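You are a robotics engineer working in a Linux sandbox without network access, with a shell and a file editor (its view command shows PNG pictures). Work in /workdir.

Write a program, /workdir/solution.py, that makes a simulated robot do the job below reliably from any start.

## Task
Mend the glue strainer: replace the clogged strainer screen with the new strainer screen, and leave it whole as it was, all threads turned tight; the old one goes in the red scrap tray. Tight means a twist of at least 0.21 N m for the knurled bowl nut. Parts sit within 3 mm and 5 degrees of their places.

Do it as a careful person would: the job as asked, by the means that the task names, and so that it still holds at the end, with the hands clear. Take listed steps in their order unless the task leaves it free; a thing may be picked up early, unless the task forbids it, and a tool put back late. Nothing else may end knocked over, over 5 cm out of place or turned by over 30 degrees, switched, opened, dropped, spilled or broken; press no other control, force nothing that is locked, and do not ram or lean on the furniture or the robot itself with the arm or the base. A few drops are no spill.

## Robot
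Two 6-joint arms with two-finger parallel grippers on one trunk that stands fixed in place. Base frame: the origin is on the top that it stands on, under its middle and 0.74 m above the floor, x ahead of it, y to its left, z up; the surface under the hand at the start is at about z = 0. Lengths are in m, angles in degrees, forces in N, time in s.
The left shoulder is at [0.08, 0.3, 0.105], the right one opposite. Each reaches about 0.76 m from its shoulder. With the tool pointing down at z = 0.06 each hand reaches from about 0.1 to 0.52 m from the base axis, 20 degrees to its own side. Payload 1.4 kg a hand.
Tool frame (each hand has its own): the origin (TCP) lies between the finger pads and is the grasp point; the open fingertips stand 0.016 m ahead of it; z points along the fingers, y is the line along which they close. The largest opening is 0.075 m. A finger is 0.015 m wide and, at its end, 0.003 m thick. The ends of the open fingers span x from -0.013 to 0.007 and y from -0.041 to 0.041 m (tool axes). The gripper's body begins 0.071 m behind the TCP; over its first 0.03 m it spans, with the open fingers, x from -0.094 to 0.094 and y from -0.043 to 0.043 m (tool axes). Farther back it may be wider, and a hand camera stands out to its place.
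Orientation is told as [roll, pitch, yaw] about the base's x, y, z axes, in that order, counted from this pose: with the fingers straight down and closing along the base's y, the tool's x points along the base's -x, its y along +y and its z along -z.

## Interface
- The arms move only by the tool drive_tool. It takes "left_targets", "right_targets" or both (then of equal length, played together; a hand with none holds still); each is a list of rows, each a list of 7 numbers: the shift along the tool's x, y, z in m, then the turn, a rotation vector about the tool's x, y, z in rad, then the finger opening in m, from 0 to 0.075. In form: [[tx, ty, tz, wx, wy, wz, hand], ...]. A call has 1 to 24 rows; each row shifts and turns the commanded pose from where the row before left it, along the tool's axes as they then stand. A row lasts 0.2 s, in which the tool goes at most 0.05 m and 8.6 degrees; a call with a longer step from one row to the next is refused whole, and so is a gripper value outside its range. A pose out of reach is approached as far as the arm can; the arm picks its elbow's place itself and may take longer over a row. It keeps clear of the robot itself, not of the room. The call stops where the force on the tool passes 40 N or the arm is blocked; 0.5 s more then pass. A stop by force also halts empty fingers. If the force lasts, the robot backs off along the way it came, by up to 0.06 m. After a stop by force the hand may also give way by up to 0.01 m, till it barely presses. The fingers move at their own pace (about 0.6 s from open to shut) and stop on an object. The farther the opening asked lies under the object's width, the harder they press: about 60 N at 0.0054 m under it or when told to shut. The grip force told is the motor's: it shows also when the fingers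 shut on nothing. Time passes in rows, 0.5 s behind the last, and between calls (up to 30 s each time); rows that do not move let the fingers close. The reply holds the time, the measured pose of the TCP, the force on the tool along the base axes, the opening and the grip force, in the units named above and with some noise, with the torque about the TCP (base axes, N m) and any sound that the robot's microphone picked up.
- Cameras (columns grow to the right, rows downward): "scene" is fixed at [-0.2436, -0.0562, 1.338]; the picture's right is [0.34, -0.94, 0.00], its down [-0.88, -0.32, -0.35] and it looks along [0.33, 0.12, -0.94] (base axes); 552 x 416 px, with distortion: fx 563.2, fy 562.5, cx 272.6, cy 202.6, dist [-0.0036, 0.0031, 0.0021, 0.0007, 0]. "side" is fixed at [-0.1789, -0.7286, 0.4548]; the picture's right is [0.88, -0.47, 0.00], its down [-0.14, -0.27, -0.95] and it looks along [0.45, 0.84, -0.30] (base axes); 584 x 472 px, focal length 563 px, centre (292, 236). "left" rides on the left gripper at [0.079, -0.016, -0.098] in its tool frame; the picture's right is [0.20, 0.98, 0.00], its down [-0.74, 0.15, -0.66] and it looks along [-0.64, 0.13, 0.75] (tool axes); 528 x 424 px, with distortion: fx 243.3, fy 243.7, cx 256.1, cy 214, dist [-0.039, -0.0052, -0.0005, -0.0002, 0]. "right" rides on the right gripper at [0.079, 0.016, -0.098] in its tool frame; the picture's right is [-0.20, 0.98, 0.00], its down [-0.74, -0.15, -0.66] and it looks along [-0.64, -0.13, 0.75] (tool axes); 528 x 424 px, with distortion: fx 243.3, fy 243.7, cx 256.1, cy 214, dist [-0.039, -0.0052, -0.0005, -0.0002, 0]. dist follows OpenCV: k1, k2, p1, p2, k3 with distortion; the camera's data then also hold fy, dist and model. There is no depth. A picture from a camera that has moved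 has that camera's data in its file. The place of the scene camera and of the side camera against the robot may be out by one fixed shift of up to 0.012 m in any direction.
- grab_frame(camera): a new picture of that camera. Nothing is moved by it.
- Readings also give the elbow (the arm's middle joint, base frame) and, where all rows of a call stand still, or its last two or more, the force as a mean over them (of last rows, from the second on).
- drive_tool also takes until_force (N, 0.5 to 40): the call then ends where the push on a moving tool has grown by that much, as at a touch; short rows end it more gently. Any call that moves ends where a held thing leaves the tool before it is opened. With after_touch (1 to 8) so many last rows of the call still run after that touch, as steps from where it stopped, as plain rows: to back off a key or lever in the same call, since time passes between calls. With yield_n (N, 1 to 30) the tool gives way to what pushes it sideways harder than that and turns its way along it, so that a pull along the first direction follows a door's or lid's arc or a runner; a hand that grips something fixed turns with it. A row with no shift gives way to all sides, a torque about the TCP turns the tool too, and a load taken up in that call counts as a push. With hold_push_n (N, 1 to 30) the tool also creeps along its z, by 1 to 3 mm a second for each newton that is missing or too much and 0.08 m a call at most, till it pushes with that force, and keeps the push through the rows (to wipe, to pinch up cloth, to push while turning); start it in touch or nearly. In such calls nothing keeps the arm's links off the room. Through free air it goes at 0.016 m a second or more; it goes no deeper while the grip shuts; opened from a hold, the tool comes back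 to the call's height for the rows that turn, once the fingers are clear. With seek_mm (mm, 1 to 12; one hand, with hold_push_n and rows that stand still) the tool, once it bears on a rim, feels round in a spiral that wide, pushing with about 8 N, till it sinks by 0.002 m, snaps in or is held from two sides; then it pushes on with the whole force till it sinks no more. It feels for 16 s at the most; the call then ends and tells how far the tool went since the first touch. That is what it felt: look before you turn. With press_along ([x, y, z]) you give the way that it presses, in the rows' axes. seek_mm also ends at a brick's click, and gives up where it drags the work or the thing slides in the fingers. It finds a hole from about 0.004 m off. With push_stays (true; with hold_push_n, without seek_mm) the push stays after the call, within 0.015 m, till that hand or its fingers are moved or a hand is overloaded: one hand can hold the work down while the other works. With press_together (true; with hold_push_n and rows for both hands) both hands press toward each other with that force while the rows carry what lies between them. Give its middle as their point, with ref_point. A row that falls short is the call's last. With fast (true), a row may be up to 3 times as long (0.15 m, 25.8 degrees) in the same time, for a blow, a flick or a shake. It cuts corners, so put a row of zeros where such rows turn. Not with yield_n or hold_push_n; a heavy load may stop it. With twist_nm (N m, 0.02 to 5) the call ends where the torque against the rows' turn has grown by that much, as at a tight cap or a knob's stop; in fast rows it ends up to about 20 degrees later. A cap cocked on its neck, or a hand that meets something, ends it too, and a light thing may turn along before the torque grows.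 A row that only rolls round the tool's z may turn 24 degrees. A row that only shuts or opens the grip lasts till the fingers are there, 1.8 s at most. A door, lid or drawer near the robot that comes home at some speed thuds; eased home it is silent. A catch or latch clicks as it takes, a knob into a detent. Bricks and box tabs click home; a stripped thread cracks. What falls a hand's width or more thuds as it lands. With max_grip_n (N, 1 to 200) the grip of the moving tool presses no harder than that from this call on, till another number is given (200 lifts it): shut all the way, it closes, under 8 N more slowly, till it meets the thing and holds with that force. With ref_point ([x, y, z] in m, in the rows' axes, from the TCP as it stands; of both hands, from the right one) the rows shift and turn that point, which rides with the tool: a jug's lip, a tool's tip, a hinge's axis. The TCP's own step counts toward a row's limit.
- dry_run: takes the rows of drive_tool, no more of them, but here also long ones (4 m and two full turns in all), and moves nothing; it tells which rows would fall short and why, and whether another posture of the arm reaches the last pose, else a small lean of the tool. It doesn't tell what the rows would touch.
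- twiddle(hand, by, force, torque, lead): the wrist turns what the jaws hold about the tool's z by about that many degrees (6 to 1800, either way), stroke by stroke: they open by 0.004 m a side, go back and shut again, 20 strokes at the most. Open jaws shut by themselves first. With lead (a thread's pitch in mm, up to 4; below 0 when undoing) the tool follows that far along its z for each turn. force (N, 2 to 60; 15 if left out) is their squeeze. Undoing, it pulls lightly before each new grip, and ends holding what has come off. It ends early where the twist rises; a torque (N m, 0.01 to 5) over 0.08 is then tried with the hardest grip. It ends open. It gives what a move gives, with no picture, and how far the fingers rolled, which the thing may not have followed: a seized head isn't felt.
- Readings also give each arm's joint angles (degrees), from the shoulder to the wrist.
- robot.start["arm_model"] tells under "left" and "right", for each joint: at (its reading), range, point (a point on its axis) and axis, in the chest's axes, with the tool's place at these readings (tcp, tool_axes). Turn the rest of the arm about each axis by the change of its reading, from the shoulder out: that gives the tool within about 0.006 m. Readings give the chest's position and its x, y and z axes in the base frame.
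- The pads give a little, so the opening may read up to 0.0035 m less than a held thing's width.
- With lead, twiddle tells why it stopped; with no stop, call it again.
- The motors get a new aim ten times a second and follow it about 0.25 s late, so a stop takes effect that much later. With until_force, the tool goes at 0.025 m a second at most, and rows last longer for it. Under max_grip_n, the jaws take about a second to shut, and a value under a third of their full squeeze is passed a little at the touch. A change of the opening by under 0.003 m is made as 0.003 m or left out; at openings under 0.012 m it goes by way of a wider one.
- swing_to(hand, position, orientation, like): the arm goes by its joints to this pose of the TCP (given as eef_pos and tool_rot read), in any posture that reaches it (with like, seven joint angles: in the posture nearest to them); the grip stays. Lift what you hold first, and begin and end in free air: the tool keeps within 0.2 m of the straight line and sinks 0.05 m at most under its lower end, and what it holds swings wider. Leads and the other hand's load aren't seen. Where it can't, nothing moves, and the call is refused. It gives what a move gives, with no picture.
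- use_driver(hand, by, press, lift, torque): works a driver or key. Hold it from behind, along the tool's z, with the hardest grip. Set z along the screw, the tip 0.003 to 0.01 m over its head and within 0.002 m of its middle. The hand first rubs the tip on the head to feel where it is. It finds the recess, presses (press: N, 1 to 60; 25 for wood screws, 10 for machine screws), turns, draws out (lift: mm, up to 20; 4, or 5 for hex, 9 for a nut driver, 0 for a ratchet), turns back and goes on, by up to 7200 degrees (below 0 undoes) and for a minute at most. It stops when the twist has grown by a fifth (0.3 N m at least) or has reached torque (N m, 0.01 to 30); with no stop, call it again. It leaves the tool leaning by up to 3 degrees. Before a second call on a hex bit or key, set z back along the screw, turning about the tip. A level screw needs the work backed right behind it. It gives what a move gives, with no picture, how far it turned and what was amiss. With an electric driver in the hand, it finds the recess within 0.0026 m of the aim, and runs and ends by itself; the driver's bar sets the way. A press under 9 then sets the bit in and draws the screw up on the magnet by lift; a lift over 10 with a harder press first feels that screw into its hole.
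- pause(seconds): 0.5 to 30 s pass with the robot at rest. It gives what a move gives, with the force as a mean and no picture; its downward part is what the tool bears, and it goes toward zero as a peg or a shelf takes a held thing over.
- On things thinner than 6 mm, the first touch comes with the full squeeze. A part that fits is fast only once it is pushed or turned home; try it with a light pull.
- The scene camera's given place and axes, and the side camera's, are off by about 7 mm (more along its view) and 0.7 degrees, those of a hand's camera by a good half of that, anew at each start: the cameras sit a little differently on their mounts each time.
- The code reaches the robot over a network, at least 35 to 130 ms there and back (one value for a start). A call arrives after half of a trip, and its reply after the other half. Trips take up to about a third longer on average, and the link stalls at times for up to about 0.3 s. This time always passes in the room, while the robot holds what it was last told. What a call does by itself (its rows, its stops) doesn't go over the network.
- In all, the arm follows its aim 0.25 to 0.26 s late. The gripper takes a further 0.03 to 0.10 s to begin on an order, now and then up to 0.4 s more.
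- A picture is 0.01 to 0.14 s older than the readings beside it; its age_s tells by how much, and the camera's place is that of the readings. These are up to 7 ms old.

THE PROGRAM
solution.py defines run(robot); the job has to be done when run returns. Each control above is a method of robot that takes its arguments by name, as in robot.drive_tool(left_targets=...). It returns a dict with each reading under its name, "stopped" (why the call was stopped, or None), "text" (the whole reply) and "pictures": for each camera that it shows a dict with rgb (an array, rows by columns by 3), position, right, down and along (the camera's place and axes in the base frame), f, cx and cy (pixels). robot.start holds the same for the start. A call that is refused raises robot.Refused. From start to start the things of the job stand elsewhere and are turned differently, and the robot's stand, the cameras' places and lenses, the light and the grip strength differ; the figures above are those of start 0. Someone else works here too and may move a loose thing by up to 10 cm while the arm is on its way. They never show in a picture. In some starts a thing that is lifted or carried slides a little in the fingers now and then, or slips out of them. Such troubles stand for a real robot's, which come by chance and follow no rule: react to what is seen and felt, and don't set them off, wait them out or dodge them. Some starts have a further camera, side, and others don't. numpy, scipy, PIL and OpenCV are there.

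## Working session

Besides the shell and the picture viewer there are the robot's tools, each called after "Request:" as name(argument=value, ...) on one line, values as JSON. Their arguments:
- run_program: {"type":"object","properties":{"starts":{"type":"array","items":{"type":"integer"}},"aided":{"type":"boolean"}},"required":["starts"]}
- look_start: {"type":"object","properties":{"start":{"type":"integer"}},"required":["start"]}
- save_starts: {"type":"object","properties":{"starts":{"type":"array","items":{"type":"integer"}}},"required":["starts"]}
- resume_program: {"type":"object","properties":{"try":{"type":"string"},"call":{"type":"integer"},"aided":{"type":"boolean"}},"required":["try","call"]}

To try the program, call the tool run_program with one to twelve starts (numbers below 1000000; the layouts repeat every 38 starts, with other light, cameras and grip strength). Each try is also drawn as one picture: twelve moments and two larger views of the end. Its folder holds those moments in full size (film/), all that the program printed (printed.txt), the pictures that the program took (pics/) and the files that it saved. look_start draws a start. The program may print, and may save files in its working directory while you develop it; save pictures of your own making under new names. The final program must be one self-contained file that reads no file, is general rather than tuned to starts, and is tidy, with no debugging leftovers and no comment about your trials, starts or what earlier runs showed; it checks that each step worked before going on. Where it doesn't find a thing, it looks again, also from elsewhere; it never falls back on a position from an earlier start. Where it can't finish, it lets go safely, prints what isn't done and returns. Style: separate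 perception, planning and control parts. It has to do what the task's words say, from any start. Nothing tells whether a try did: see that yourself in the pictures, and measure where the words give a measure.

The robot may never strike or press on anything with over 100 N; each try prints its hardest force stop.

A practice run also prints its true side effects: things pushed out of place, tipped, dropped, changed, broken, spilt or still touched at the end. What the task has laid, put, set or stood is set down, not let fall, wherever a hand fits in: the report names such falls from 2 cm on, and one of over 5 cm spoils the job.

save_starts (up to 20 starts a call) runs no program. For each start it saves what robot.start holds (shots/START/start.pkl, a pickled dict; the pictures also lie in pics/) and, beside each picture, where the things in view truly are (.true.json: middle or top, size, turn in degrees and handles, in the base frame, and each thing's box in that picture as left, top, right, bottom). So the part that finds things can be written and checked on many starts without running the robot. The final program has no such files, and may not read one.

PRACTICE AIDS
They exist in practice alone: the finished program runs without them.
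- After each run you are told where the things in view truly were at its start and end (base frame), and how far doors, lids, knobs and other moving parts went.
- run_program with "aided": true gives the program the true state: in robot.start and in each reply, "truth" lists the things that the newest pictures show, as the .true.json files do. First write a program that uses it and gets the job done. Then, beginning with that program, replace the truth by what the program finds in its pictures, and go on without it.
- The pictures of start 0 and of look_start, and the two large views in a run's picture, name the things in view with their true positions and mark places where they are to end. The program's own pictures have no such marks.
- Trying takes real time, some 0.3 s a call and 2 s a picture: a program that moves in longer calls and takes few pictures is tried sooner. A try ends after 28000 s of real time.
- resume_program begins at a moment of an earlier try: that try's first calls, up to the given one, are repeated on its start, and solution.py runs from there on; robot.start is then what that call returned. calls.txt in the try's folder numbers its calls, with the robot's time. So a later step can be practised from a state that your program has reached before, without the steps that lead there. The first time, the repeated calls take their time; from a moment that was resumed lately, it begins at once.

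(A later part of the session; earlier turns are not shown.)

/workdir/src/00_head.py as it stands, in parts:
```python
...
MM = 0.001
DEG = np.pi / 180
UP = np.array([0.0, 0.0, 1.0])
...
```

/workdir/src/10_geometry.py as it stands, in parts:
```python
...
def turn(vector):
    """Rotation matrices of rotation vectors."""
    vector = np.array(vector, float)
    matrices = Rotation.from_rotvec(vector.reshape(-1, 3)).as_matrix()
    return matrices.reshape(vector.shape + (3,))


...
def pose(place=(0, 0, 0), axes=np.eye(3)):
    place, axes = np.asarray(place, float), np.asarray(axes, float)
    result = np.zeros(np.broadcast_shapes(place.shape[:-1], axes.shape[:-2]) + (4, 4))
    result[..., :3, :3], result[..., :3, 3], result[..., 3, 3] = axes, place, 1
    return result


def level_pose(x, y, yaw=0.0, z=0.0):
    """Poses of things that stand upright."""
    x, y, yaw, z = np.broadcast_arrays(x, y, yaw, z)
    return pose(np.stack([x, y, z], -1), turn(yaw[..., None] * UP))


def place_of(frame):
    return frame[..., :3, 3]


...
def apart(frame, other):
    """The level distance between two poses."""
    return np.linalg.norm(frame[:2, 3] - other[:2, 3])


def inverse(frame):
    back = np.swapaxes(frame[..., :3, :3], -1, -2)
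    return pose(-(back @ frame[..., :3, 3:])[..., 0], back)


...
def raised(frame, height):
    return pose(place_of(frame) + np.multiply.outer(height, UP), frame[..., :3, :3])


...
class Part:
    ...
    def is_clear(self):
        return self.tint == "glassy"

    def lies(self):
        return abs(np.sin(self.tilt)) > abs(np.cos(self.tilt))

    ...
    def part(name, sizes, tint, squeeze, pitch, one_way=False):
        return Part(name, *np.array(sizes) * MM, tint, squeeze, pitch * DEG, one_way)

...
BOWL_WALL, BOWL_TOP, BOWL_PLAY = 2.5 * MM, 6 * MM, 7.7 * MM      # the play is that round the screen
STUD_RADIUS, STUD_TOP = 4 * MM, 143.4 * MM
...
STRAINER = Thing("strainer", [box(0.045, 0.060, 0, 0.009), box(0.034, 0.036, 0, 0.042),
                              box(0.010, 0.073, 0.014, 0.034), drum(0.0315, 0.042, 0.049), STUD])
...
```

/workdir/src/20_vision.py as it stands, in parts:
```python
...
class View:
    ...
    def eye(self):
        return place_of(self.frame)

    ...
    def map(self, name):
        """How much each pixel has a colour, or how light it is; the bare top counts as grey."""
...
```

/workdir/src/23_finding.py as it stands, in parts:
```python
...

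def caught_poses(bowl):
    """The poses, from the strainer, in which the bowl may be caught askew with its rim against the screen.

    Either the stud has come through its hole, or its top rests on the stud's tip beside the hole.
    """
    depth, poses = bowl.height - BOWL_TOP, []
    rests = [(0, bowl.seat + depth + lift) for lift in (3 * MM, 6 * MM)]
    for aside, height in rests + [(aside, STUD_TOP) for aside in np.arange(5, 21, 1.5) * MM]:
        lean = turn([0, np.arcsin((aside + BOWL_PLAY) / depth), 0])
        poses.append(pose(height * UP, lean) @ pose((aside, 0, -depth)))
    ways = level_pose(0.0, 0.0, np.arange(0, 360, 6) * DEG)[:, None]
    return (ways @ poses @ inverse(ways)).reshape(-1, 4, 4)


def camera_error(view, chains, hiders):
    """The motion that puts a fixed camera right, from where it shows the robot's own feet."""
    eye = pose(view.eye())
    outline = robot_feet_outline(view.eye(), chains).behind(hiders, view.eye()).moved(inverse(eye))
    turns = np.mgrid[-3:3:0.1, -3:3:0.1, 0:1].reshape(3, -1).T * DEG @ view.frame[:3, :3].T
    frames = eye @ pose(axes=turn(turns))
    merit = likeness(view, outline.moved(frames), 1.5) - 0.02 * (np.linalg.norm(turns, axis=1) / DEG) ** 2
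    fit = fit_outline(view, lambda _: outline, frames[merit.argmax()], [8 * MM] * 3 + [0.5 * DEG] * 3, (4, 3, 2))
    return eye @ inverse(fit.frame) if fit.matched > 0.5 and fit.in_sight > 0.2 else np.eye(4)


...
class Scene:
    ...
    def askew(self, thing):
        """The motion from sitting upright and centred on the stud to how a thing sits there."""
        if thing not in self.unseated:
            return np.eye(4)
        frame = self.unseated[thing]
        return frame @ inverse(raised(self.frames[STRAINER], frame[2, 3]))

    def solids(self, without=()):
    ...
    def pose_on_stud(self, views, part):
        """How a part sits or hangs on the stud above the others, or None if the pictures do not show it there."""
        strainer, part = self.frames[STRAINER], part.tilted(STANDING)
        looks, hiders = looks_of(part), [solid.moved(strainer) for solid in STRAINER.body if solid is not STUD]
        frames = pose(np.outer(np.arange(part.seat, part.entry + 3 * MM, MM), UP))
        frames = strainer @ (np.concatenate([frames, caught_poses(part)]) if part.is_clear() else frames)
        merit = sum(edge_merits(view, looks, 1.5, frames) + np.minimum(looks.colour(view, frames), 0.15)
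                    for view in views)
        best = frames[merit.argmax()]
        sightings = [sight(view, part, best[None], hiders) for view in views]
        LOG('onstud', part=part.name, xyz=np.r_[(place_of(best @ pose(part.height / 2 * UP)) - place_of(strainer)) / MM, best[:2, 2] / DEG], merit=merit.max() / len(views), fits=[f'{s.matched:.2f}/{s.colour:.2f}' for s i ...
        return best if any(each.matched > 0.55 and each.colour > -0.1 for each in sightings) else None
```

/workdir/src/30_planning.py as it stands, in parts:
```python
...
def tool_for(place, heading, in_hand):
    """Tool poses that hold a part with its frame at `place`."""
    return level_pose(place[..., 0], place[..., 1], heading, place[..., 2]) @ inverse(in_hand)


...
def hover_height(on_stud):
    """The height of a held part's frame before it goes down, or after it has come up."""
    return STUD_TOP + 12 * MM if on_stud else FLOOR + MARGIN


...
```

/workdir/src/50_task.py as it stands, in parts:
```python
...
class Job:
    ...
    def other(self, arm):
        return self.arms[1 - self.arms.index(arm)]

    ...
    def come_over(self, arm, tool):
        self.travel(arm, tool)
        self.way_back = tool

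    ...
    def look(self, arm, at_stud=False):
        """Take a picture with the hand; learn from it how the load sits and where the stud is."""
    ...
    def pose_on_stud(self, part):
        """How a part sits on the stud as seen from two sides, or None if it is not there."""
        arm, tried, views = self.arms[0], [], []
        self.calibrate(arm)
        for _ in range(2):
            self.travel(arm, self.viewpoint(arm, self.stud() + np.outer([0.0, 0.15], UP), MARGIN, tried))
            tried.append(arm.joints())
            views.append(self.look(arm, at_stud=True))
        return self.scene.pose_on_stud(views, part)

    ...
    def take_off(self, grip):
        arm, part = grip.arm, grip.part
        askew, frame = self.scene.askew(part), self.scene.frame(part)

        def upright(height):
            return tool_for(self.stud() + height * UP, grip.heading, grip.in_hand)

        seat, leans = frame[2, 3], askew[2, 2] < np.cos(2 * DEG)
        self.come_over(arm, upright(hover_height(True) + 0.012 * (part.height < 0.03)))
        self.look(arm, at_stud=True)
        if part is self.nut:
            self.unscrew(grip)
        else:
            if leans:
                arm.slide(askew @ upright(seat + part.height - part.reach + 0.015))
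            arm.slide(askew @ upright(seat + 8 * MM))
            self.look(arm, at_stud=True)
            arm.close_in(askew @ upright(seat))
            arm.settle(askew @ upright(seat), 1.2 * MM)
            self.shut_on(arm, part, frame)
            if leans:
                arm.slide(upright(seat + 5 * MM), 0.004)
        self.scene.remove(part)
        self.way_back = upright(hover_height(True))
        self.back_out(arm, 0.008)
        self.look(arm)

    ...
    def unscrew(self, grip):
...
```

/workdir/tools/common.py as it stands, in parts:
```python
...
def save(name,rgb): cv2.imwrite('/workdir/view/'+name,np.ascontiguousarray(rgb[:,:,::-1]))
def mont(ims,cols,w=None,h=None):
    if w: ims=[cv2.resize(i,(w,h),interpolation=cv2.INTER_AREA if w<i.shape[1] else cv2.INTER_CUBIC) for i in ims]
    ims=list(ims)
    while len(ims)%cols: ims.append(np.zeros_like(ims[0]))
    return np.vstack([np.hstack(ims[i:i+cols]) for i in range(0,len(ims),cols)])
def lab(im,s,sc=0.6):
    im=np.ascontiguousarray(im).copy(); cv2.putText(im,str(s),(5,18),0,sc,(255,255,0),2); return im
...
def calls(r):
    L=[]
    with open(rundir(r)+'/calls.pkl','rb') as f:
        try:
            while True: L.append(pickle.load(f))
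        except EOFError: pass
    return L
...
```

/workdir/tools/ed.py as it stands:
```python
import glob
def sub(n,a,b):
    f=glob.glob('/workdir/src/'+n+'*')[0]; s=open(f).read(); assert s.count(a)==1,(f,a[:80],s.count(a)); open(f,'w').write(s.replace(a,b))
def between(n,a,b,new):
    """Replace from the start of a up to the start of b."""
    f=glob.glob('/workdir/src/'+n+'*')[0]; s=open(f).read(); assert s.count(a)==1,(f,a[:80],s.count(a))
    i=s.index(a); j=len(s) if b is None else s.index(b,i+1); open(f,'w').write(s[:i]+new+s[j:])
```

Request:
run_program(starts=[101,102,103,104,105,106,107,108,109,110,111,114], aided=true)

```text
start 101: the program ran to its end; ended at 1140 s after 618 calls; force stops 0; side effects: none; picture: runs/026_start101/film.png
truly, at the start (base frame, m): new strainer screen middle [0.235, 0.096, 0.031], turned 87.0 degrees; blue screen retainer middle [0.17, 0.15, 0.11], turned -90.0 degrees; clear strainer bowl middle [0.17, 0.15, 0.083], turned -90.0 degrees; red sealing collar middle [0.17, 0.15, 0.128], turned -90.0 degrees; knurled bowl nut middle [0.17, 0.15, 0.142], turned -90.0 degrees; clogged strainer screen middle [0.17, 0.15, 0.073], turned -90.0 degrees; red scrap tray inside top [0.191, -0.04, 0.004], turned -104.0 degrees; leaflet middle [0.425, 0.089, 0.133], turned -78.0 degrees; red scrap tray middle [0.191, -0.04, 0.015], turned -104.0 degrees
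truly, at the end (base frame, m): new strainer screen middle [0.17, 0.15, 0.073], turned 127.0 degrees; blue screen retainer middle [0.17, 0.15, 0.11], turned -98.0 degrees; clear strainer bowl middle [0.17, 0.15, 0.083], turned -115.0 degrees; red sealing collar middle [0.17, 0.15, 0.129], turned 124.0 degrees; knurled bowl nut middle [0.17, 0.15, 0.142], turned 60.0 degrees; clogged strainer screen middle [0.196, -0.044, 0.035], turned -113.0 degrees; red scrap tray inside top [0.191, -0.04, 0.004], turned -104.0 degrees
Done: the strainer has its new screen and is tight; the old screen is in the tray. | troubles 3

start 102: the program ran to its end; ended at 1183 s after 510 calls; force stops 0; side effects: none; picture: runs/026_start102/film.png
truly, at the start (base frame, m): new strainer screen middle [0.151, 0.132, 0.031], turned -47.0 degrees; blue screen retainer middle [0.17, 0.05, 0.11], turned -90.0 degrees; clear strainer bowl middle [0.17, 0.05, 0.083], turned -90.0 degrees; red sealing collar middle [0.17, 0.05, 0.128], turned -90.0 degrees; knurled bowl nut middle [0.17, 0.05, 0.142], turned -90.0 degrees; clogged strainer screen middle [0.17, 0.05, 0.073], turned -90.0 degrees; red scrap tray inside top [0.197, -0.127, 0.004], turned 57.0 degrees; leaflet middle [0.462, -0.08, 0.133], turned -78.0 degrees; red scrap tray middle [0.197, -0.127, 0.015], turned 57.0 degrees; ink cartridge middle [0.77, -0.1, 0.098], turned -90.0 degrees; ink cartridge middle [0.77, -0.05, 0.098], turned -90.0 degrees
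truly, at the end (base frame, m): new strainer screen middle [0.151, 0.132, 0.031], turned -47.0 degrees; blue screen retainer middle [0.17, 0.053, 0.144], turned -95.0 degrees; clear strainer bowl middle [0.33, 0.324, 0.041], turned -49.0 degrees; red sealing collar middle [0.24, 0.053, 0.005], turned -100.0 degrees; knurled bowl nut middle [0.313, 0.205, 0.009], turned 6.0 degrees; clogged strainer screen middle [0.171, 0.05, 0.073], turned -90.0 degrees; red scrap tray inside top [0.197, -0.127, 0.004], turned 57.0 degrees; red scrap tray middle [0.197, -0.127, 0.015], turned 57.0 degrees
Stopped: the retainer is nowhere to be seen. Not done: the clogged screen is not in the sc | troubles 5

start 103: the program ran to its end; ended at 893 s after 500 calls; force stops 0; side effects: none; picture: runs/026_start103/film.png
truly, at the start (base frame, m): new strainer screen middle [0.004, -0.119, 0.031], turned -18.0 degrees; blue screen retainer middle [0.17, -0.05, 0.11], turned -90.0 degrees; clear strainer bowl middle [0.17, -0.05, 0.083], turned -90.0 degrees; red sealing collar middle [0.17, -0.05, 0.128], turned -90.0 degrees; knurled bowl nut middle [0.17, -0.05, 0.142], turned -90.0 degrees; clogged strainer screen middle [0.17, -0.05, 0.073], turned -90.0 degrees; red scrap tray inside top [0.2, -0.36, 0.004], turned -90.0 degrees; red scrap tray middle [0.2, -0.36, 0.015], turned -90.0 degrees; leaflet middle [0.454, 0.013, 0.133], turned -82.0 degrees; ink cartridge middle [0.77, -0.15, 0.098], turned -90.0 degrees
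truly, at the end (base frame, m): new strainer screen middle [0.17, -0.05, 0.073], turned -130.0 degrees; blue screen retainer middle [0.17, -0.05, 0.11], turned -79.0 degrees; clear strainer bowl middle [0.17, -0.05, 0.083], turned -85.0 degrees; red sealing collar middle [0.17, -0.05, 0.129], turned -3.0 degrees; knurled bowl nut middle [0.17, -0.05, 0.142], turned -64.0 degrees; clogged strainer screen middle [0.215, -0.358, 0.035], turned -117.0 degrees; red scrap tray inside top [0.2, -0.36, 0.004], turned -90.0 degrees; red scrap tray middle [0.2, -0.36, 0.015], turned -90.0 degrees
Done: the strainer has its new screen and is tight; the old screen is in the tray. | troubles 5

start 104: the program ran to its end; ended at 1066 s after 460 calls; force stops 0; side effects: none; picture: runs/026_start104/film.png
truly, at the start (base frame, m): new strainer screen middle [0.188, 0.149, 0.031], turned 156.0 degrees; blue screen retainer middle [0.17, 0.05, 0.11], turned -90.0 degrees; clear strainer bowl middle [0.17, 0.05, 0.083], turned -90.0 degrees; red sealing collar middle [0.17, 0.05, 0.128], turned -90.0 degrees; knurled bowl nut middle [0.17, 0.05, 0.142], turned -90.0 degrees; clogged strainer screen middle [0.17, 0.05, 0.073], turned -90.0 degrees; red scrap tray inside top [0.178, -0.116, 0.004], turned -44.0 degrees; leaflet middle [0.478, -0.045, 0.133], turned -85.0 degrees; red scrap tray middle [0.178, -0.116, 0.015], turned -44.0 degrees; ink cartridge middle [0.77, -0.05, 0.098], turned -90.0 degrees
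truly, at the end (base frame, m): new strainer screen middle [0.188, 0.149, 0.031], turned 156.0 degrees; blue screen retainer middle [0.17, 0.05, 0.11], turned -90.0 degrees; clear strainer bowl middle [0.17, 0.05, 0.083], turned -90.0 degrees; red sealing collar middle [0.178, 0.07, 0.129], turned -80.0 degrees; knurled bowl nut middle [0.296, 0.054, 0.009], turned 11.0 degrees; clogged strainer screen middle [0.17, 0.05, 0.073], turned -90.0 degrees; red scrap tray inside top [0.178, -0.116, 0.004], turned -44.0 degrees; red scrap tray middle [0.178, -0.116, 0.015], turned -44.0 degrees
Stopped: the collar is nowhere to be seen. Not done: the clogged screen is not in the scra | troubles 4

start 105: the program ran to its end; ended at 802 s after 423 calls; force stops 0; side effects: none; picture: runs/026_start105/film.png
truly, at the start (base frame, m): new strainer screen middle [0.06, -0.129, 0.031], turned 119.0 degrees; blue screen retainer middle [0.17, 0.05, 0.11], turned -90.0 degrees; clear strainer bowl middle [0.17, 0.05, 0.083], turned -90.0 degrees; red sealing collar middle [0.17, 0.05, 0.128], turned -90.0 degrees; knurled bowl nut middle [0.17, 0.05, 0.142], turned -90.0 degrees; clogged strainer screen middle [0.17, 0.05, 0.073], turned -90.0 degrees; red scrap tray inside top [0.197, -0.123, 0.004], turned 54.0 degrees; leaflet middle [0.456, 0.104, 0.133], turned -90.0 degrees; red scrap tray middle [0.197, -0.123, 0.015], turned 54.0 degrees; ink cartridge middle [0.77, -0.1, 0.098], turned -90.0 degrees; ink cartridge middle [0.77, -0.05, 0.098], turned -90.0 degrees
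truly, at the end (base frame, m): new strainer screen middle [0.17, 0.05, 0.073], turned 149.0 degrees; blue screen retainer middle [0.17, 0.05, 0.11], turned -84.0 degrees; clear strainer bowl middle [0.17, 0.05, 0.083], turned -129.0 degrees; red sealing collar middle [0.17, 0.05, 0.129], turned -111.0 degrees; knurled bowl nut middle [0.17, 0.05, 0.142], turned -5.0 degrees; clogged strainer screen middle [0.188, -0.123, 0.022], turned 55.0 degrees; red scrap tray inside top [0.188, -0.118, 0.004], turned 54.0 degrees; red scrap tray middle [0.188, -0.118, 0.015], turned 54.0 degrees
Done: the strainer has its new screen and is tight; the old screen is in the tray. | troubles 2

start 106: the program ran to its end; ended at 1095 s after 596 calls; force stops 0; side effects: none; picture: runs/026_start106/film.png
truly, at the start (base frame, m): new strainer screen middle [0.168, 0.033, 0.031], turned 148.0 degrees; blue screen retainer middle [0.17, 0.15, 0.11], turned -90.0 degrees; clear strainer bowl middle [0.17, 0.15, 0.083], turned -90.0 degrees; red sealing collar middle [0.17, 0.15, 0.128], turned -90.0 degrees; knurled bowl nut middle [0.17, 0.15, 0.142], turned -90.0 degrees; clogged strainer screen middle [0.17, 0.15, 0.073], turned -90.0 degrees; red scrap tray inside top [0.2, -0.16, 0.004], turned -90.0 degrees; leaflet middle [0.453, 0.099, 0.133], turned -77.0 degrees; red scrap tray middle [0.2, -0.16, 0.015], turned -90.0 degrees
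truly, at the end (base frame, m): new strainer screen middle [0.17, 0.15, 0.073], turned -170.0 degrees; blue screen retainer middle [0.17, 0.15, 0.11], turned -100.0 degrees; clear strainer bowl middle [0.17, 0.149, 0.083], turned -95.0 degrees; red sealing collar middle [0.17, 0.15, 0.129], turned -130.0 degrees; knurled bowl nut middle [0.17, 0.15, 0.142], turned 166.0 degrees; clogged strainer screen middle [0.202, -0.162, 0.035], turned -100.0 degrees; red scrap tray inside top [0.2, -0.16, 0.004], turned -90.0 degrees; red scrap tray middle [0.2, -0.16, 0.015], turned -90.0 degrees
Done: the strainer has its new screen and is tight; the old screen is in the tray. | troubles 4

start 107: the program ran to its end; ended at 883 s after 470 calls; force stops 0; side effects: none; picture: runs/026_start107/film.png
truly, at the start (base frame, m): new strainer screen middle [0.031, -0.112, 0.031], turned 20.0 degrees; blue screen retainer middle [0.17, 0.15, 0.11], turned -90.0 degrees; clear strainer bowl middle [0.17, 0.15, 0.083], turned -90.0 degrees; red sealing collar middle [0.17, 0.15, 0.128], turned -90.0 degrees; knurled bowl nut middle [0.17, 0.15, 0.142], turned -90.0 degrees; clogged strainer screen middle [0.17, 0.15, 0.073], turned -90.0 degrees; red scrap tray inside top [0.171, -0.075, 0.004], turned -86.0 degrees; leaflet middle [0.368, 0.17, 0.133], turned -95.0 degrees; red scrap tray middle [0.171, -0.075, 0.015], turned -86.0 degrees
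truly, at the end (base frame, m): new strainer screen middle [0.17, 0.15, 0.073], turned 123.0 degrees; blue screen retainer middle [0.17, 0.15, 0.11], turned -91.0 degrees; clear strainer bowl middle [0.17, 0.15, 0.083], turned 155.0 degrees; red sealing collar middle [0.17, 0.149, 0.129], turned -110.0 degrees; clogged strainer screen middle [0.169, -0.076, 0.035], turned -70.0 degrees; red scrap tray inside top [0.171, -0.075, 0.004], turned -86.0 degrees; leaflet middle [0.373, 0.168, 0.133], turned -96.0 degrees
Stopped: there is no room to take the nut. Not done: the nut is not in its place; the nut  | troubles 14

start 108: the program ran to its end; ended at 816 s after 458 calls; force stops 0; side effects: none; picture: runs/026_start108/film.png
truly, at the start (base frame, m): new strainer screen middle [0.218, 0.177, 0.031], turned -31.0 degrees; blue screen retainer middle [0.17, 0.1, 0.11], turned -90.0 degrees; clear strainer bowl middle [0.17, 0.1, 0.083], turned -90.0 degrees; red sealing collar middle [0.17, 0.1, 0.128], turned -90.0 degrees; knurled bowl nut middle [0.17, 0.1, 0.142], turned -90.0 degrees; clogged strainer screen middle [0.17, 0.1, 0.073], turned -90.0 degrees; red scrap tray inside top [0.2, -0.21, 0.004], turned -90.0 degrees; red scrap tray middle [0.2, -0.21, 0.015], turned -90.0 degrees; leaflet middle [0.446, -0.003, 0.133], turned -103.0 degrees; ink cartridge middle [0.77, -0.05, 0.098], turned -90.0 degrees
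truly, at the end (base frame, m): new strainer screen middle [0.17, 0.1, 0.073], turned -123.0 degrees; blue screen retainer middle [0.17, 0.1, 0.11], turned -89.0 degrees; clear strainer bowl middle [0.17, 0.1, 0.083], turned -149.0 degrees; red sealing collar middle [0.171, 0.1, 0.129], turned 93.0 degrees; knurled bowl nut middle [0.17, 0.1, 0.142], turned 42.0 degrees; clogged strainer screen middle [0.204, -0.223, 0.035], turned -114.0 degrees; red scrap tray inside top [0.2, -0.21, 0.004], turned -90.0 degrees; red scrap tray middle [0.2, -0.21, 0.015], turned -90.0 degrees
Done: the strainer has its new screen and is tight; the old screen is in the tray. | troubles 3

start 109: the program ran to its end; ended at 948 s after 493 calls; force stops 0; side effects: none; picture: runs/026_start109/film.png
truly, at the start (base frame, m): new strainer screen middle [0.18, 0.018, 0.031], turned -72.0 degrees; blue screen retainer middle [0.17, 0.15, 0.11], turned -90.0 degrees; clear strainer bowl middle [0.17, 0.15, 0.083], turned -90.0 degrees; red sealing collar middle [0.17, 0.15, 0.128], turned -90.0 degrees; knurled bowl nut middle [0.17, 0.15, 0.142], turned -90.0 degrees; clogged strainer screen middle [0.17, 0.15, 0.073], turned -90.0 degrees; red scrap tray inside top [0.2, -0.16, 0.004], turned -90.0 degrees; leaflet middle [0.42, 0.179, 0.133], turned -96.0 degrees; red scrap tray middle [0.2, -0.16, 0.015], turned -90.0 degrees
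truly, at the end (base frame, m): new strainer screen middle [0.17, 0.15, 0.073], turned -26.0 degrees; blue screen retainer middle [0.171, 0.15, 0.11], turned -91.0 degrees; clear strainer bowl middle [0.17, 0.15, 0.083], turned -89.0 degrees; red sealing collar middle [0.169, 0.15, 0.129], turned -87.0 degrees; knurled bowl nut middle [0.17, 0.15, 0.142], turned -3.0 degrees; clogged strainer screen middle [0.202, -0.164, 0.035], turned -96.0 degrees; red scrap tray inside top [0.2, -0.16, 0.004], turned -90.0 degrees; red scrap tray middle [0.2, -0.16, 0.015], turned -90.0 degrees; leaflet middle [0.42, 0.179, 0.133], turned -96.0 degrees
Done: the strainer has its new screen and is tight; the old screen is in the tray. | troubles 3

start 110: the program ran to its end; ended at 1127 s after 599 calls; force stops 0; side effects: none; picture: runs/026_start110/film.png
truly, at the start (base frame, m): new strainer screen middle [0.189, 0.047, 0.031], turned -144.0 degrees; blue screen retainer middle [0.17, -0.05, 0.11], turned -90.0 degrees; clear strainer bowl middle [0.17, -0.05, 0.083], turned -90.0 degrees; red sealing collar middle [0.17, -0.05, 0.128], turned -90.0 degrees; knurled bowl nut middle [0.17, -0.05, 0.142], turned -90.0 degrees; clogged strainer screen middle [0.17, -0.05, 0.073], turned -90.0 degrees; red scrap tray inside top [0.2, -0.36, 0.004], turned -90.0 degrees; red scrap tray middle [0.2, -0.36, 0.015], turned -90.0 degrees; leaflet middle [0.463, -0.12, 0.133], turned -82.0 degrees
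truly, at the end (base frame, m): new strainer screen middle [0.169, -0.05, 0.073], turned -125.0 degrees; blue screen retainer middle [0.17, -0.05, 0.11], turned -89.0 degrees; clear strainer bowl middle [0.17, -0.05, 0.083], turned -62.0 degrees; red sealing collar middle [0.17, -0.05, 0.129], turned -80.0 degrees; knurled bowl nut middle [0.17, -0.05, 0.142], turned 3.0 degrees; clogged strainer screen middle [0.198, -0.362, 0.035], turned 142.0 degrees; red scrap tray inside top [0.2, -0.36, 0.004], turned -90.0 degrees; red scrap tray middle [0.2, -0.36, 0.015], turned -90.0 degrees
Done: the strainer has its new screen and is tight; the old screen is in the tray. | troubles 4

start 111: the program ran to its end; ended at 1776 s after 812 calls; force stops 0; side effects: none; picture: runs/026_start111/film.png
truly, at the start (base frame, m): new strainer screen middle [0.209, 0.092, 0.031], turned 23.0 degrees; blue screen retainer middle [0.12, 0.1, 0.11], turned -90.0 degrees; clear strainer bowl middle [0.12, 0.1, 0.083], turned -90.0 degrees; red sealing collar middle [0.12, 0.1, 0.128], turned -90.0 degrees; knurled bowl nut middle [0.12, 0.1, 0.142], turned -90.0 degrees; clogged strainer screen middle [0.12, 0.1, 0.073], turned -90.0 degrees; red scrap tray inside top [0.135, -0.094, 0.004], turned 178.0 degrees; leaflet middle [0.408, 0.05, 0.133], turned -84.0 degrees; red scrap tray middle [0.135, -0.094, 0.015], turned 178.0 degrees; ink cartridge middle [0.72, -0.05, 0.098], turned -90.0 degrees; ink cartridge middle [0.72, 0.0, 0.098], turned -90.0 degrees
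truly, at the end (base frame, m): new strainer screen middle [0.12, 0.099, 0.073], turned 7.0 degrees; blue screen retainer middle [0.12, 0.099, 0.11], turned -125.0 degrees; clear strainer bowl middle [0.12, 0.1, 0.083], turned -133.0 degrees; red sealing collar middle [0.12, 0.1, 0.129], turned -91.0 degrees; knurled bowl nut middle [0.12, 0.1, 0.142], turned 20.0 degrees; clogged strainer screen middle [0.132, -0.1, 0.021], turned 1.0 degrees; red scrap tray inside top [0.135, -0.094, 0.004], turned 178.0 degrees
Done: the strainer has its new screen and is tight; the old screen is in the tray. | troubles 4

start 114: the program ran to its end; ended at 1401 s after 663 calls; force stops 0; side effects: none; picture: runs/026_start114/film.png
truly, at the start (base frame, m): new strainer screen middle [0.151, 0.245, 0.031], turned -19.0 degrees; blue screen retainer middle [0.17, 0.15, 0.11], turned -90.0 degrees; clear strainer bowl middle [0.17, 0.15, 0.083], turned -90.0 degrees; red sealing collar middle [0.17, 0.15, 0.128], turned -90.0 degrees; knurled bowl nut middle [0.17, 0.15, 0.142], turned -90.0 degrees; clogged strainer screen middle [0.17, 0.15, 0.073], turned -90.0 degrees; red scrap tray inside top [0.2, -0.16, 0.004], turned -90.0 degrees; leaflet middle [0.486, 0.083, 0.133], turned -95.0 degrees; red scrap tray middle [0.2, -0.16, 0.015], turned -90.0 degrees; ink cartridge middle [0.77, 0.05, 0.098], turned -90.0 degrees
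truly, at the end (base frame, m): new strainer screen middle [0.17, 0.15, 0.073], turned -34.0 degrees; blue screen retainer middle [0.17, 0.151, 0.11], turned -105.0 degrees; clear strainer bowl middle [0.17, 0.149, 0.083], turned -88.0 degrees; red sealing collar middle [0.17, 0.151, 0.129], turned -90.0 degrees; knurled bowl nut middle [0.17, 0.15, 0.142], turned 122.0 degrees; clogged strainer screen middle [0.199, -0.162, 0.035], turned -97.0 degrees; red scrap tray inside top [0.2, -0.16, 0.004], turned -90.0 degrees; red scrap tray middle [0.2, -0.16, 0.015], turned -90.0 degrees
Done: the strainer has its new screen and is tight; the old screen is in the tray. | troubles 6
```

```bash
cd /workdir && export OMP_NUM_THREADS=1; python tools/brief.py 026 short | cut -c1-175
```

```text
== 026_start101 Done 616 1133.4
   141 DROP collar tool [213 161 179] -> [190 72 5] y168 t180
   189 DROP bowl tool [262 251 237] -> [148 369 28] y-32 t90
   300 DROP retainer tool [261 474 93] -> [266 488 6] y-3 t0
== 026_start102 ['Stopped: the retainer is nowhere to be seen. Not done: the clogged screen is not in the sc'] 509 1179.5
   119 DROP collar tool [336 157 161] -> [240 53 5] y-100 t180
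   136 found collar tilt 0 at [240 54 -1] yaw 0 true [240 53 5] y-100 t180
   177 DROP retainer tool [227 88 185] -> [170 53 144] y-95 t36
   308 !! the retainer is nowhere to be seen < retainer aside
== 026_start103 Done 499 888.3 
   121 DROP collar tool [248 -42 163] -> None
   161 DROP bowl tool [169 -54 222] -> None
   187 DROP bowl tool [167 -54 200 ] -> None
   229 !! the left hand's camera does not make out the strainer < bowl aside
   347 !! the bowl has been moved < bowl onto the stud
== 026_start104 ['Stopped: the collar is nowhere to be seen. Not done: the clogged screen is not in the scra'] 459 1061.5
   120 DROP collar tool [216 107 175] -> [178 70 129] y-80 t0
   253 !! the collar is nowhere to be seen < collar aside
== 026_start105 Done 422 800.3 
   178 DROP clogged screen tool [209 -102 153] -> [185 -87 22] y-36 t90
   205 !! the fingers missed the clogged screen < clogged screen into the tray
== 026_start106 Done 595 1093.5
   126 DROP nut tool [256 52 142] -> [345 81 9] y-157 t180
   184 DROP bowl tool [163 155 170] -> [173 151 89] y-92 t6
   253 !! the new screen is not where it was < new screen onto the stud
   316 DROP retainer tool [269 440 133] -> [232 500 6] y-12 t0
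== 026_start107 ['Stopped: there is no room to take the nut. Not done: the nut is not in its place; the nut '] 469 875.6 
   116 DROP nut tool [293 377 149] -> [117 359 9] y139 t0
   140 found nut tilt 0 at [113 359 1] yaw 0 true [117 359 9] y139 t0
   288 DROP bowl tool [282 337 205] -> [230 434 28] y-126 t90
   304 found bowl tilt 90 at [225 433 0] yaw 145 true [230 434 28] y-126 t90
   328 DROP bowl tool [204 447 104] -> [239 426 28] y-126 t90
   346 found bowl tilt 90 at [235 428 -0] yaw 144 true [239 426 28] y-126 t90
   362 aside bowl tilt 90 -> 0 pitch 50 at [249 485 0 ]
   419 !! there is no room to take the nut < nut onto the stud
== 026_start108 Done 457 815.1 
   114 DROP nut tool [223 -29 129] -> [249 -103 9] y5 t0
   156 DROP collar tool [147 -45 127] -> None
   197 DROP bowl tool [165 104 205] -> None
== 026_start109 Done 492 946.3 
   183 DROP clogged screen tool [165 152 205] -> [170 150 73] y-87 t0
   238 !! the retainer is not where it was < retainer onto the stud
   279 DROP retainer tool [245 629 100] -> [246 634 6] y16 t0
== 026_start110 Done 598 1125.5
   126 !! the right arm was held up: stopped in row 16 (right hand): the held thing left the tool < bowl aside
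   134 DROP bowl tool [356 -351 197] -> [536 -593 28] y-149 t90
   194 !! the new screen has been moved < new screen onto the stud
   339 DROP bowl tool [353 -429 155] -> [355 -376 28] y-8 t90
   423 DROP bowl tool [352 -435 140] -> [413 -447 41] y-153 t0
== 026_start111 Done 811 1774.6
   178 DROP retainer tool [280 237 182] -> [262 193 6] y-70 t0
   218 DROP clogged screen tool [136 -69 154] -> [269 35 18] y120 t90
   328 DROP bowl tool [439 375 156] -> [463 399 28] y-50 t90
   450 !! the bowl is nowhere to be seen < bowl onto the stud
== 026_start114 Done 662 1399.9
   118 DROP nut tool [308 156 55] -> [346 147 9] y96 t180
   176 DROP bowl tool [207 157 258] -> [175 150 106] y-91 t18
   201 DROP bowl tool [164 152 219] -> [175 148 106] y-97 t18
   326 !! the bowl is nowhere to be seen < bowl aside
   427 !! the retainer has been moved < retainer onto the stud
   519 !! the place is not free < nut onto the stud
```

```bash
cd /workdir && export OMP_NUM_THREADS=1; cat /tmp/m1.py; for s in 102:175:186 104:118:130 ; do IFS=: read a b c <<< "$s"; echo == $a; awk -v b=$b -v c=$c '$1>=b && $1<=c' runs/026_start$a/out.txt | grep -v "sight \(leaflet\|scrap\)" | cut -c1-200 | head -24; done; grep -n "grab_frame" runs/026_start104/calls.txt | sed -n '38,50p'
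```

```text
import sys; sys.path.insert(0,'/workdir/tools')
from common import *
L=calls(sys.argv[1]); ims=[]
for n in map(int,sys.argv[2:]):
    e=L[n]; cam=e[1]['camera']; ims.append(lab(e[2]['pictures'][cam]['rgb'],n))
save('m.png',mont(ims,3,528,424))
== 102
177 358.4  39 DROP retainer tool [227.9  88.5 185.4] | [170.  53. 144.] y-95 t36 | [170.  53. 144.] y-95 t36 | [170.  53. 144.] y-95 t36
178 359.7  39 STEP part retainer aside
178 359.7  39 viewpoints n 86
178 359.7  39 travel left 2 [ 46.9  -2.6  91.5  79.7  87.1 -11.1] 0.03
180 361.0  39 strainer sight 0.77 match 0.80 tip [ 0.2 -1.5  0.7]
180 361.0  39 look tool [241.2 110.3 187.9] lag [ 3.5 -1.4 -0.7  0.1] F [-0.2  0.3 -0.6] M [-0.02, -0.04, 0.06] op 0.0497
180 361.0  39 viewpoints n 85
180 361.0  39 travel left 3 [ 97.2 -21.2 103.4  84.  121.7  64.7] 0.03
182 364.4  39 strainer sight 0.92 match 0.70 tip [ 0.9 -0.7 -0.2]
182 364.4  39 look tool [ 90.3  94.4 207.1] lag [ 1.6 -2.  -1.1  0.1] F [ 0.1 -1.5  0.3] M [-0.01, 0.01, 0.01] op 0.0497
182 364.4  39 sight retainer tilt 0 yaw -1 n 1 at [169.9  54.9 137.9] col 1.00 sight 1.00 match 0.48 merit 1.48
182 364.4  39 sight retainer tilt 0 yaw -1 n 1 at [169.6  52.1 136.1] col 0.90 sight 1.00 match 0.37 merit 1.27
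182 364.4  39 onstud part retainer xyz [  0.    0.  140.5   0.    0. ] merit 0.6943 fits ['0.48/1.00', '0.37/0.90']
182 364.4  39 travel left 2 [-58.7 -13.9 103.5  70.7  91.5   0.9] 0.03
184 370.1  40 sight retainer tilt 0 yaw 0 n 29412 at [211.5  89.3  -0. ] col 0.30 sight 0.60 match 0.83 merit 0.94
184 370.1  44 sight retainer tilt 90 yaw -2 n 158604 at [125.5  51.2  -0. ] col 0.12 sight 1.00 match 0.54 merit 0.66
185 370.1  45 sight retainer tilt 0 yaw 0 n 20516 at [360.8 333.5   0. ] col 0.51 sight 0.21 match 0.40 merit 0.69
185 370.1  49 sight retainer tilt 90 yaw 151 n 113568 at [161.1 374.6  -0. ] col 0.00 sight 0.12 match 1.00 merit 0.35
185 370.1  50 viewpoints n 165
185 370.1  50 travel left 2 [ 24.3 -16.  107.7  77.9  83.7 -27.3] 0.03
== 104
120 256.8  17 DROP collar tool [216.8 107.1 175.6] | [178.  70. 129.] y-80 t0 | [178.  70. 129.] y-80 t0 | [178.  70. 129.] y-80 t0
121 258.1  17 STEP part collar aside
121 258.1  17 viewpoints n 90
121 258.1  17 travel left 2 [ 52.4 -14.1  97.7  84.9  90.1   4.2] 0.03
123 259.6  17 strainer sight 1.00 match 0.81 tip [ 0.5 -0.3  0.6]
123 259.6  17 look tool [178.2 138.8 201.9] lag [ 1.6  0.3 -2.5  0.3] F [ 0.5 -1.5  0.5] M [0.06, 0.04, 0.07] op 0.0495
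123 259.6  17 viewpoints n 78
123 259.6  17 travel left 2 [ 19.7  -8.9  99.1  78.4  59.5 -65.1] 0.03
125 262.6  17 strainer sight 1.00 match 0.68 tip [ 1.4 -0.4 -0.5]
125 262.6  17 look tool [279.3 164.5 192.1] lag [-1.5  1.1 -0.7  0.3] F [ 0.9 -0.7  0.6] M [0.06, 0.02, 0.01] op 0.0495
125 262.6  17 sight collar tilt 0 yaw -0 n 1 at [170.6  49.4 123.9] col 0.01 sight 1.00 match 0.14 merit 0.15
125 262.6  17 sight collar tilt 0 yaw -0 n 1 at [170.   51.8 124.7] col 0.23 sight 1.00 match 0.18 merit 0.41
125 262.6  17 onstud part collar xyz [  0.    0.  128.5   0.    0. ] merit 0.0792 fits ['0.14/0.01', '0.18/0.23']
125 262.6  17 travel left 2 [-58.3 -14.  103.9  70.4  91.9   1.2] 0.03
128 269.2  18 sight collar tilt 0 yaw -0 n 26456 at [223.4  90.1  -0. ] col 1.00 sight 0.32 match 1.00 merit 1.56
128 269.2  22 sight collar tilt 90 yaw 44 n 140148 at [ 112.  -122.7   -0. ] col 0.64 sight 0.22 match 0.95 merit 1.09
129 269.2  23 sight collar tilt 0 yaw -0 n 17695 at [439.  386.7  -0.1] col 0.59 sight 0.66 match 0.84 merit 1.27
129 269.2  26 sight collar tilt 90 yaw 27 n 102948 at [418.  360.8  -0. ] col 0.56 sight 0.49 match 0.69 merit 1.04
129 269.2  27 viewpoints n 194
129 269.2  27 travel left 2 [ 22.  -13.6 106.6  76.9  83.9 -27.2] 0.03
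141:141 308.6 s grab_frame
143:143 312.1 s grab_frame
145:145 316.5 s grab_frame
147:147 321.2 s grab_frame
149:149 325.4 s grab_frame
151:151 330.7 s grab_frame
153:153 335.0 s grab_frame
155:155 340.1 s grab_frame
160:160 355.1 s grab_frame
162:162 356.3 s grab_frame
164:164 357.4 s grab_frame
166:166 358.6 s grab_frame
167:167 358.7 s grab_frame
```

```bash
cd /workdir && export OMP_NUM_THREADS=1; cat > /tmp/m2.py <<'EOF'
import sys; sys.path.insert(0,'/workdir/tools')
from common import *
ims=[]
for a in sys.argv[1:]:
    r,*ns=a.split(':'); L=calls(r)
    for n in map(int,ns):
        e=L[n]; cam=e[1]['camera']; ims.append(lab(e[2]['pictures'][cam]['rgb'],r[-3:]+' %d'%n))
save('m.png',mont(ims,2,528,424))
EOF
python /tmp/m2.py 026_start102:180:182 026_start104:123:125; awk '$1>=400 && $1<=440' runs/026_start107/out.txt | grep -v "sight \(leaflet\|scrap\)" | cut -c1-170 | grep -E "nut|TROUBLE" | head -12;  for s in 111:326:452 114:200:330; do IFS=: read a b c <<< "$s"; echo == $a; awk -v b=$b -v c=$c '$1>=b && $1<=c' runs/026_start$a/out.txt | grep -E "onstud|found|sight bowl" | awk '/onstud|found/ || $NF>1.2' | cut -c1-170 | head -14; done
```

```text
418 808.1 163 STEP part nut onto the stud
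419 808.1 163 sight nut tilt 0 yaw -0 n 1438 at [129.8 247.8   0.1] col 0.00 sight 1.00 match 0.14 merit 0.14
419 808.1 165 TROUBLE what there is no room to take the nut
419 808.1 165 STEP part nut onto the stud
423 814.0 165 STEP part nut onto the stud
424 814.0 166 sight nut tilt 0 yaw -0 n 1527 at [128.9 249.    0.1] col 0.00 sight 1.00 match 0.12 merit 0.12
424 814.0 167 TROUBLE what there is no room to take the nut
424 814.0 167 STEP part nut onto the stud
428 820.8 167 STEP part nut onto the stud
429 820.8 168 sight nut tilt 0 yaw -0 n 1220 at [ 25.8 414.    0. ] col 0.00 sight 0.83 match 0.16 merit 0.14
429 820.8 169 TROUBLE what there is no room to take the nut
429 820.8 169 STEP part nut onto the stud
== 111
334 588.3  75 onstud part bowl xyz [-2.9 -2.1 86.2  4.7  3.4] merit 0.3526 fits ['0.33/0.07', '0.24/0.28']
== 114
207 402.0  52 onstud part bowl xyz [ 0.  0. 84.  0.  0.] merit 0.4797 fits ['0.50/0.29', '0.36/0.35']
225 486.2 104 sight bowl tilt -90 yaw 58 n 32016 at [248.7  85.8   7.3] col 0.33 sight 0.90 match 0.75 merit 1.24
```

View /workdir/view/m.png

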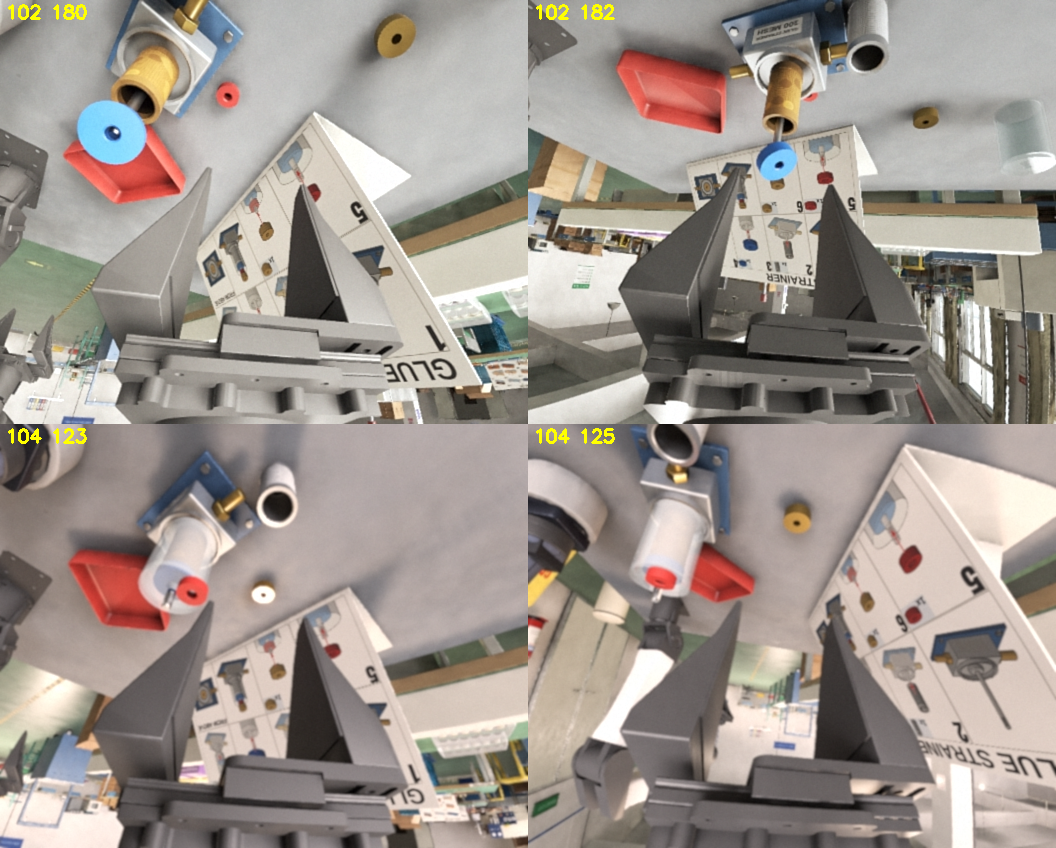

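```bash
cd /workdir && export OMP_NUM_THREADS=1; cat > /tmp/e3.py <<'EOF'
import sys; sys.path.insert(0,'/workdir/tools')
from ed import *
between('23','def caught_poses','def camera_error','''def hanging_poses(bowl):
    """How the bowl may hang askew, its rim against the screen and the stud in its hole or beside that."""
    depth = bowl.height - BOWL_TOP
    rests = [(0, bowl.seat + depth + lift) for lift in (3 * MM, 6 * MM)]
    rests += [(aside, STUD_TOP) for aside in np.arange(5, 21, 1.5) * MM]
    return [pose(height * UP, turn([0, np.arcsin((aside + BOWL_PLAY) / depth), 0])) @ pose((aside, 0, -depth))
            for aside, height in rests]


def perched_poses(part, below):
    """How a flat part may be cocked on the stud's tip, or lie beside the stud on the parts below it."""
    cocked = [pose((STUD_TOP + lift * MM) * UP, turn([0, lean * DEG, 0])) @ pose((aside * MM, 0, -part.height / 2))
              for lean in range(20, 46, 5) for lift in (-2, 0, 2) for aside in (0, 3)]
    return cocked + [pose((aside, 0, other.seat + other.height)) for other in below
                     for aside in np.arange(STUD_RADIUS + part.radius, other.radius, 1.5 * MM)]


def stud_poses(part, below):
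    """The poses, from the strainer, in which a part may sit on the stud or be caught there."""
    upright = pose(np.outer(np.arange(part.seat, part.entry + 3 * MM, MM), UP))
    caught = hanging_poses(part) if part.is_clear() else perched_poses(part, below) if part.is_flat() else []
    ways = level_pose(0.0, 0.0, np.arange(0, 360, 6) * DEG)
    return np.concatenate([upright] + [ways @ frame @ inverse(ways) for frame in caught])


''')
sub('23','''        frames = pose(np.outer(np.arange(part.seat, part.entry + 3 * MM, MM), UP))
        frames = strainer @ (np.concatenate([frames, caught_poses(part)]) if part.is_clear() else frames)
''','''        frames = strainer @ stud_poses(part, self.stack)
''')
sub('10','''    def lies(self):''','''    def is_flat(self):
        return self.height < 2 * self.radius

    def lies(self):''')
sub('23','''        """The motion from sitting upright and centred on the stud to how a thing sits there."""
        if thing not in self.unseated:
            return np.eye(4)
        frame = self.unseated[thing]
        return frame @ inverse(raised(self.frames[STRAINER], frame[2, 3]))
''','''        """The motion from sitting upright and centred to how a thing sits, if the stud goes through it."""
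        frame, strainer = self.frame(thing), self.frames[STRAINER]
        if thing not in self.unseated or apart(frame, strainer) > thing.radius:
            return np.eye(4)
        return frame @ inverse(raised(strainer, frame[2, 3]))
''')
between('50','''        askew, frame = self.scene.askew(part), self.scene.frame(part)
''','''        self.look(arm, at_stud=True)
        if part is self.nut:''','''        askew, frame = self.scene.askew(part), self.scene.frame(part)
        (x, y, seat), leans = place_of(inverse(askew) @ frame), askew[2, 2] < np.cos(2 * DEG)

        def upright(height):
            return tool_for(np.array([x, y, height]), grip.heading, grip.in_hand)

        self.come_over(arm, upright(hover_height(True) + 0.012 * part.is_flat()))
''')
sub('50','''        if part is self.nut:
            self.unscrew(grip)''','''        if part is self.nut and not leans:
            self.unscrew(grip)''')
EOF
python /tmp/e3.py; sed -n '/def take_off/,/def pick_up/p' src/50_task.py; awk '$1>=186 && $1<=232' runs/026_start103/out.txt | grep -E "strainer sight|onstud|STEP|grip " | cut -c1-150; cat build.py
```

```text
    def take_off(self, grip):
        arm, part = grip.arm, grip.part
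        askew, frame = self.scene.askew(part), self.scene.frame(part)
        (x, y, seat), leans = place_of(inverse(askew) @ frame), askew[2, 2] < np.cos(2 * DEG)

        def upright(height):
            return tool_for(np.array([x, y, height]), grip.heading, grip.in_hand)

        self.come_over(arm, upright(hover_height(True) + 0.012 * part.is_flat()))
        self.look(arm, at_stud=True)
        if part is self.nut and not leans:
            self.unscrew(grip)
        else:
            if leans:
                arm.slide(askew @ upright(seat + part.height - part.reach + 0.015))
            arm.slide(askew @ upright(seat + 8 * MM))
            self.look(arm, at_stud=True)
            arm.close_in(askew @ upright(seat))
            arm.settle(askew @ upright(seat), 1.2 * MM)
            self.shut_on(arm, part, frame)
            if leans:
                arm.slide(upright(seat + 5 * MM), 0.004)
        self.scene.remove(part)
        self.way_back = upright(hover_height(True))
        self.back_out(arm, 0.008)
        self.look(arm)

    def pick_up(self, grip):
189 349.4  34 STEP part bowl aside
191 350.6  34 strainer sight 0.83 match 0.86 tip [-0.5  0.4  0.1]
193 353.9  34 strainer sight 0.87 match 0.82 tip [ 0.6  0.4 -0.3]
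193 353.9  34 onstud part bowl xyz [ -0.2   0.9 108.1   2.1  -9.3] merit 0.5402 fits ['0.72/0.28', '0.72/0.30']
193 353.9  34 STEP part bowl aside
194 353.9  35 grip part bowl side left room 0.0332 play 0.01 tilt 0.0 pitch 35.0 heading -0.1071
207 372.3  37 strainer sight 1.00 match 0.53 tip [ 7.5 -7.5 18.8]
209 377.2  38 strainer sight 0.97 match 0.59 tip [ -2.1 -12.9  11.4]
211 381.5  39 strainer sight 1.00 match 0.60 tip [ -5.3 -11.5  16.7]
213 384.6  41 strainer sight 1.00 match 0.62 tip [ -2.  -11.   12.4]
215 387.7  42 strainer sight 1.00 match 0.61 tip [ -7.1 -10.8  13.5]
217 390.6  43 strainer sight 1.00 match 0.48 tip [-6.8 -5.5  0.7]
219 394.6  45 strainer sight 1.00 match 0.62 tip [ -0.4 -11.6  16. ]
221 397.4  46 strainer sight 1.00 match 0.62 tip [ -1.9 -10.3  12.2]
223 400.3  47 strainer sight 1.00 match 0.62 tip [ -4.3 -10.1  14. ]
225 403.5  48 strainer sight 1.00 match 0.63 tip [ -0.  -12.   13.4]
227 406.4  50 strainer sight 0.94 match 0.61 tip [ -3.8 -11.   17.2]
229 409.2  51 strainer sight 1.00 match 0.64 tip [ -4.  -11.5  20.7]
229 409.2  51 STEP part bowl aside
import sys,glob,re
mode=sys.argv[1]
s='\n\n\n'.join(open(f).read().strip('\n') for f in sorted(glob.glob('/workdir/src/*.py')))+'\n'
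if mode=='final':
    s=s.replace("except Trouble as trouble:\n                LOG('TROUBLE'","except Trouble:\n                LOG('TROUBLE'")
    s=re.sub(r'^ *LOG\(.*\n','',s,flags=re.M)
    assert 'LOG' not in s and '_true' not in s
else:
    s+=open('/workdir/tools/devlog.py').read()+open('/workdir/tools/devhook.py').read()
    for a in sys.argv[2:]:
        if ':' in a: r,n=a.split(':'); s+=f"REPLAY=({glob.glob('/workdir/runs/'+r+'*')[0]+'/calls.pkl'!r},{n})\n"
        elif '=' in a: s+=a+'\n'
        else: s+=open(a).read()
open('/workdir/solution.py','w').write(s); compile(s,'solution.py','exec'); print(len(s.splitlines()),'lines')
```

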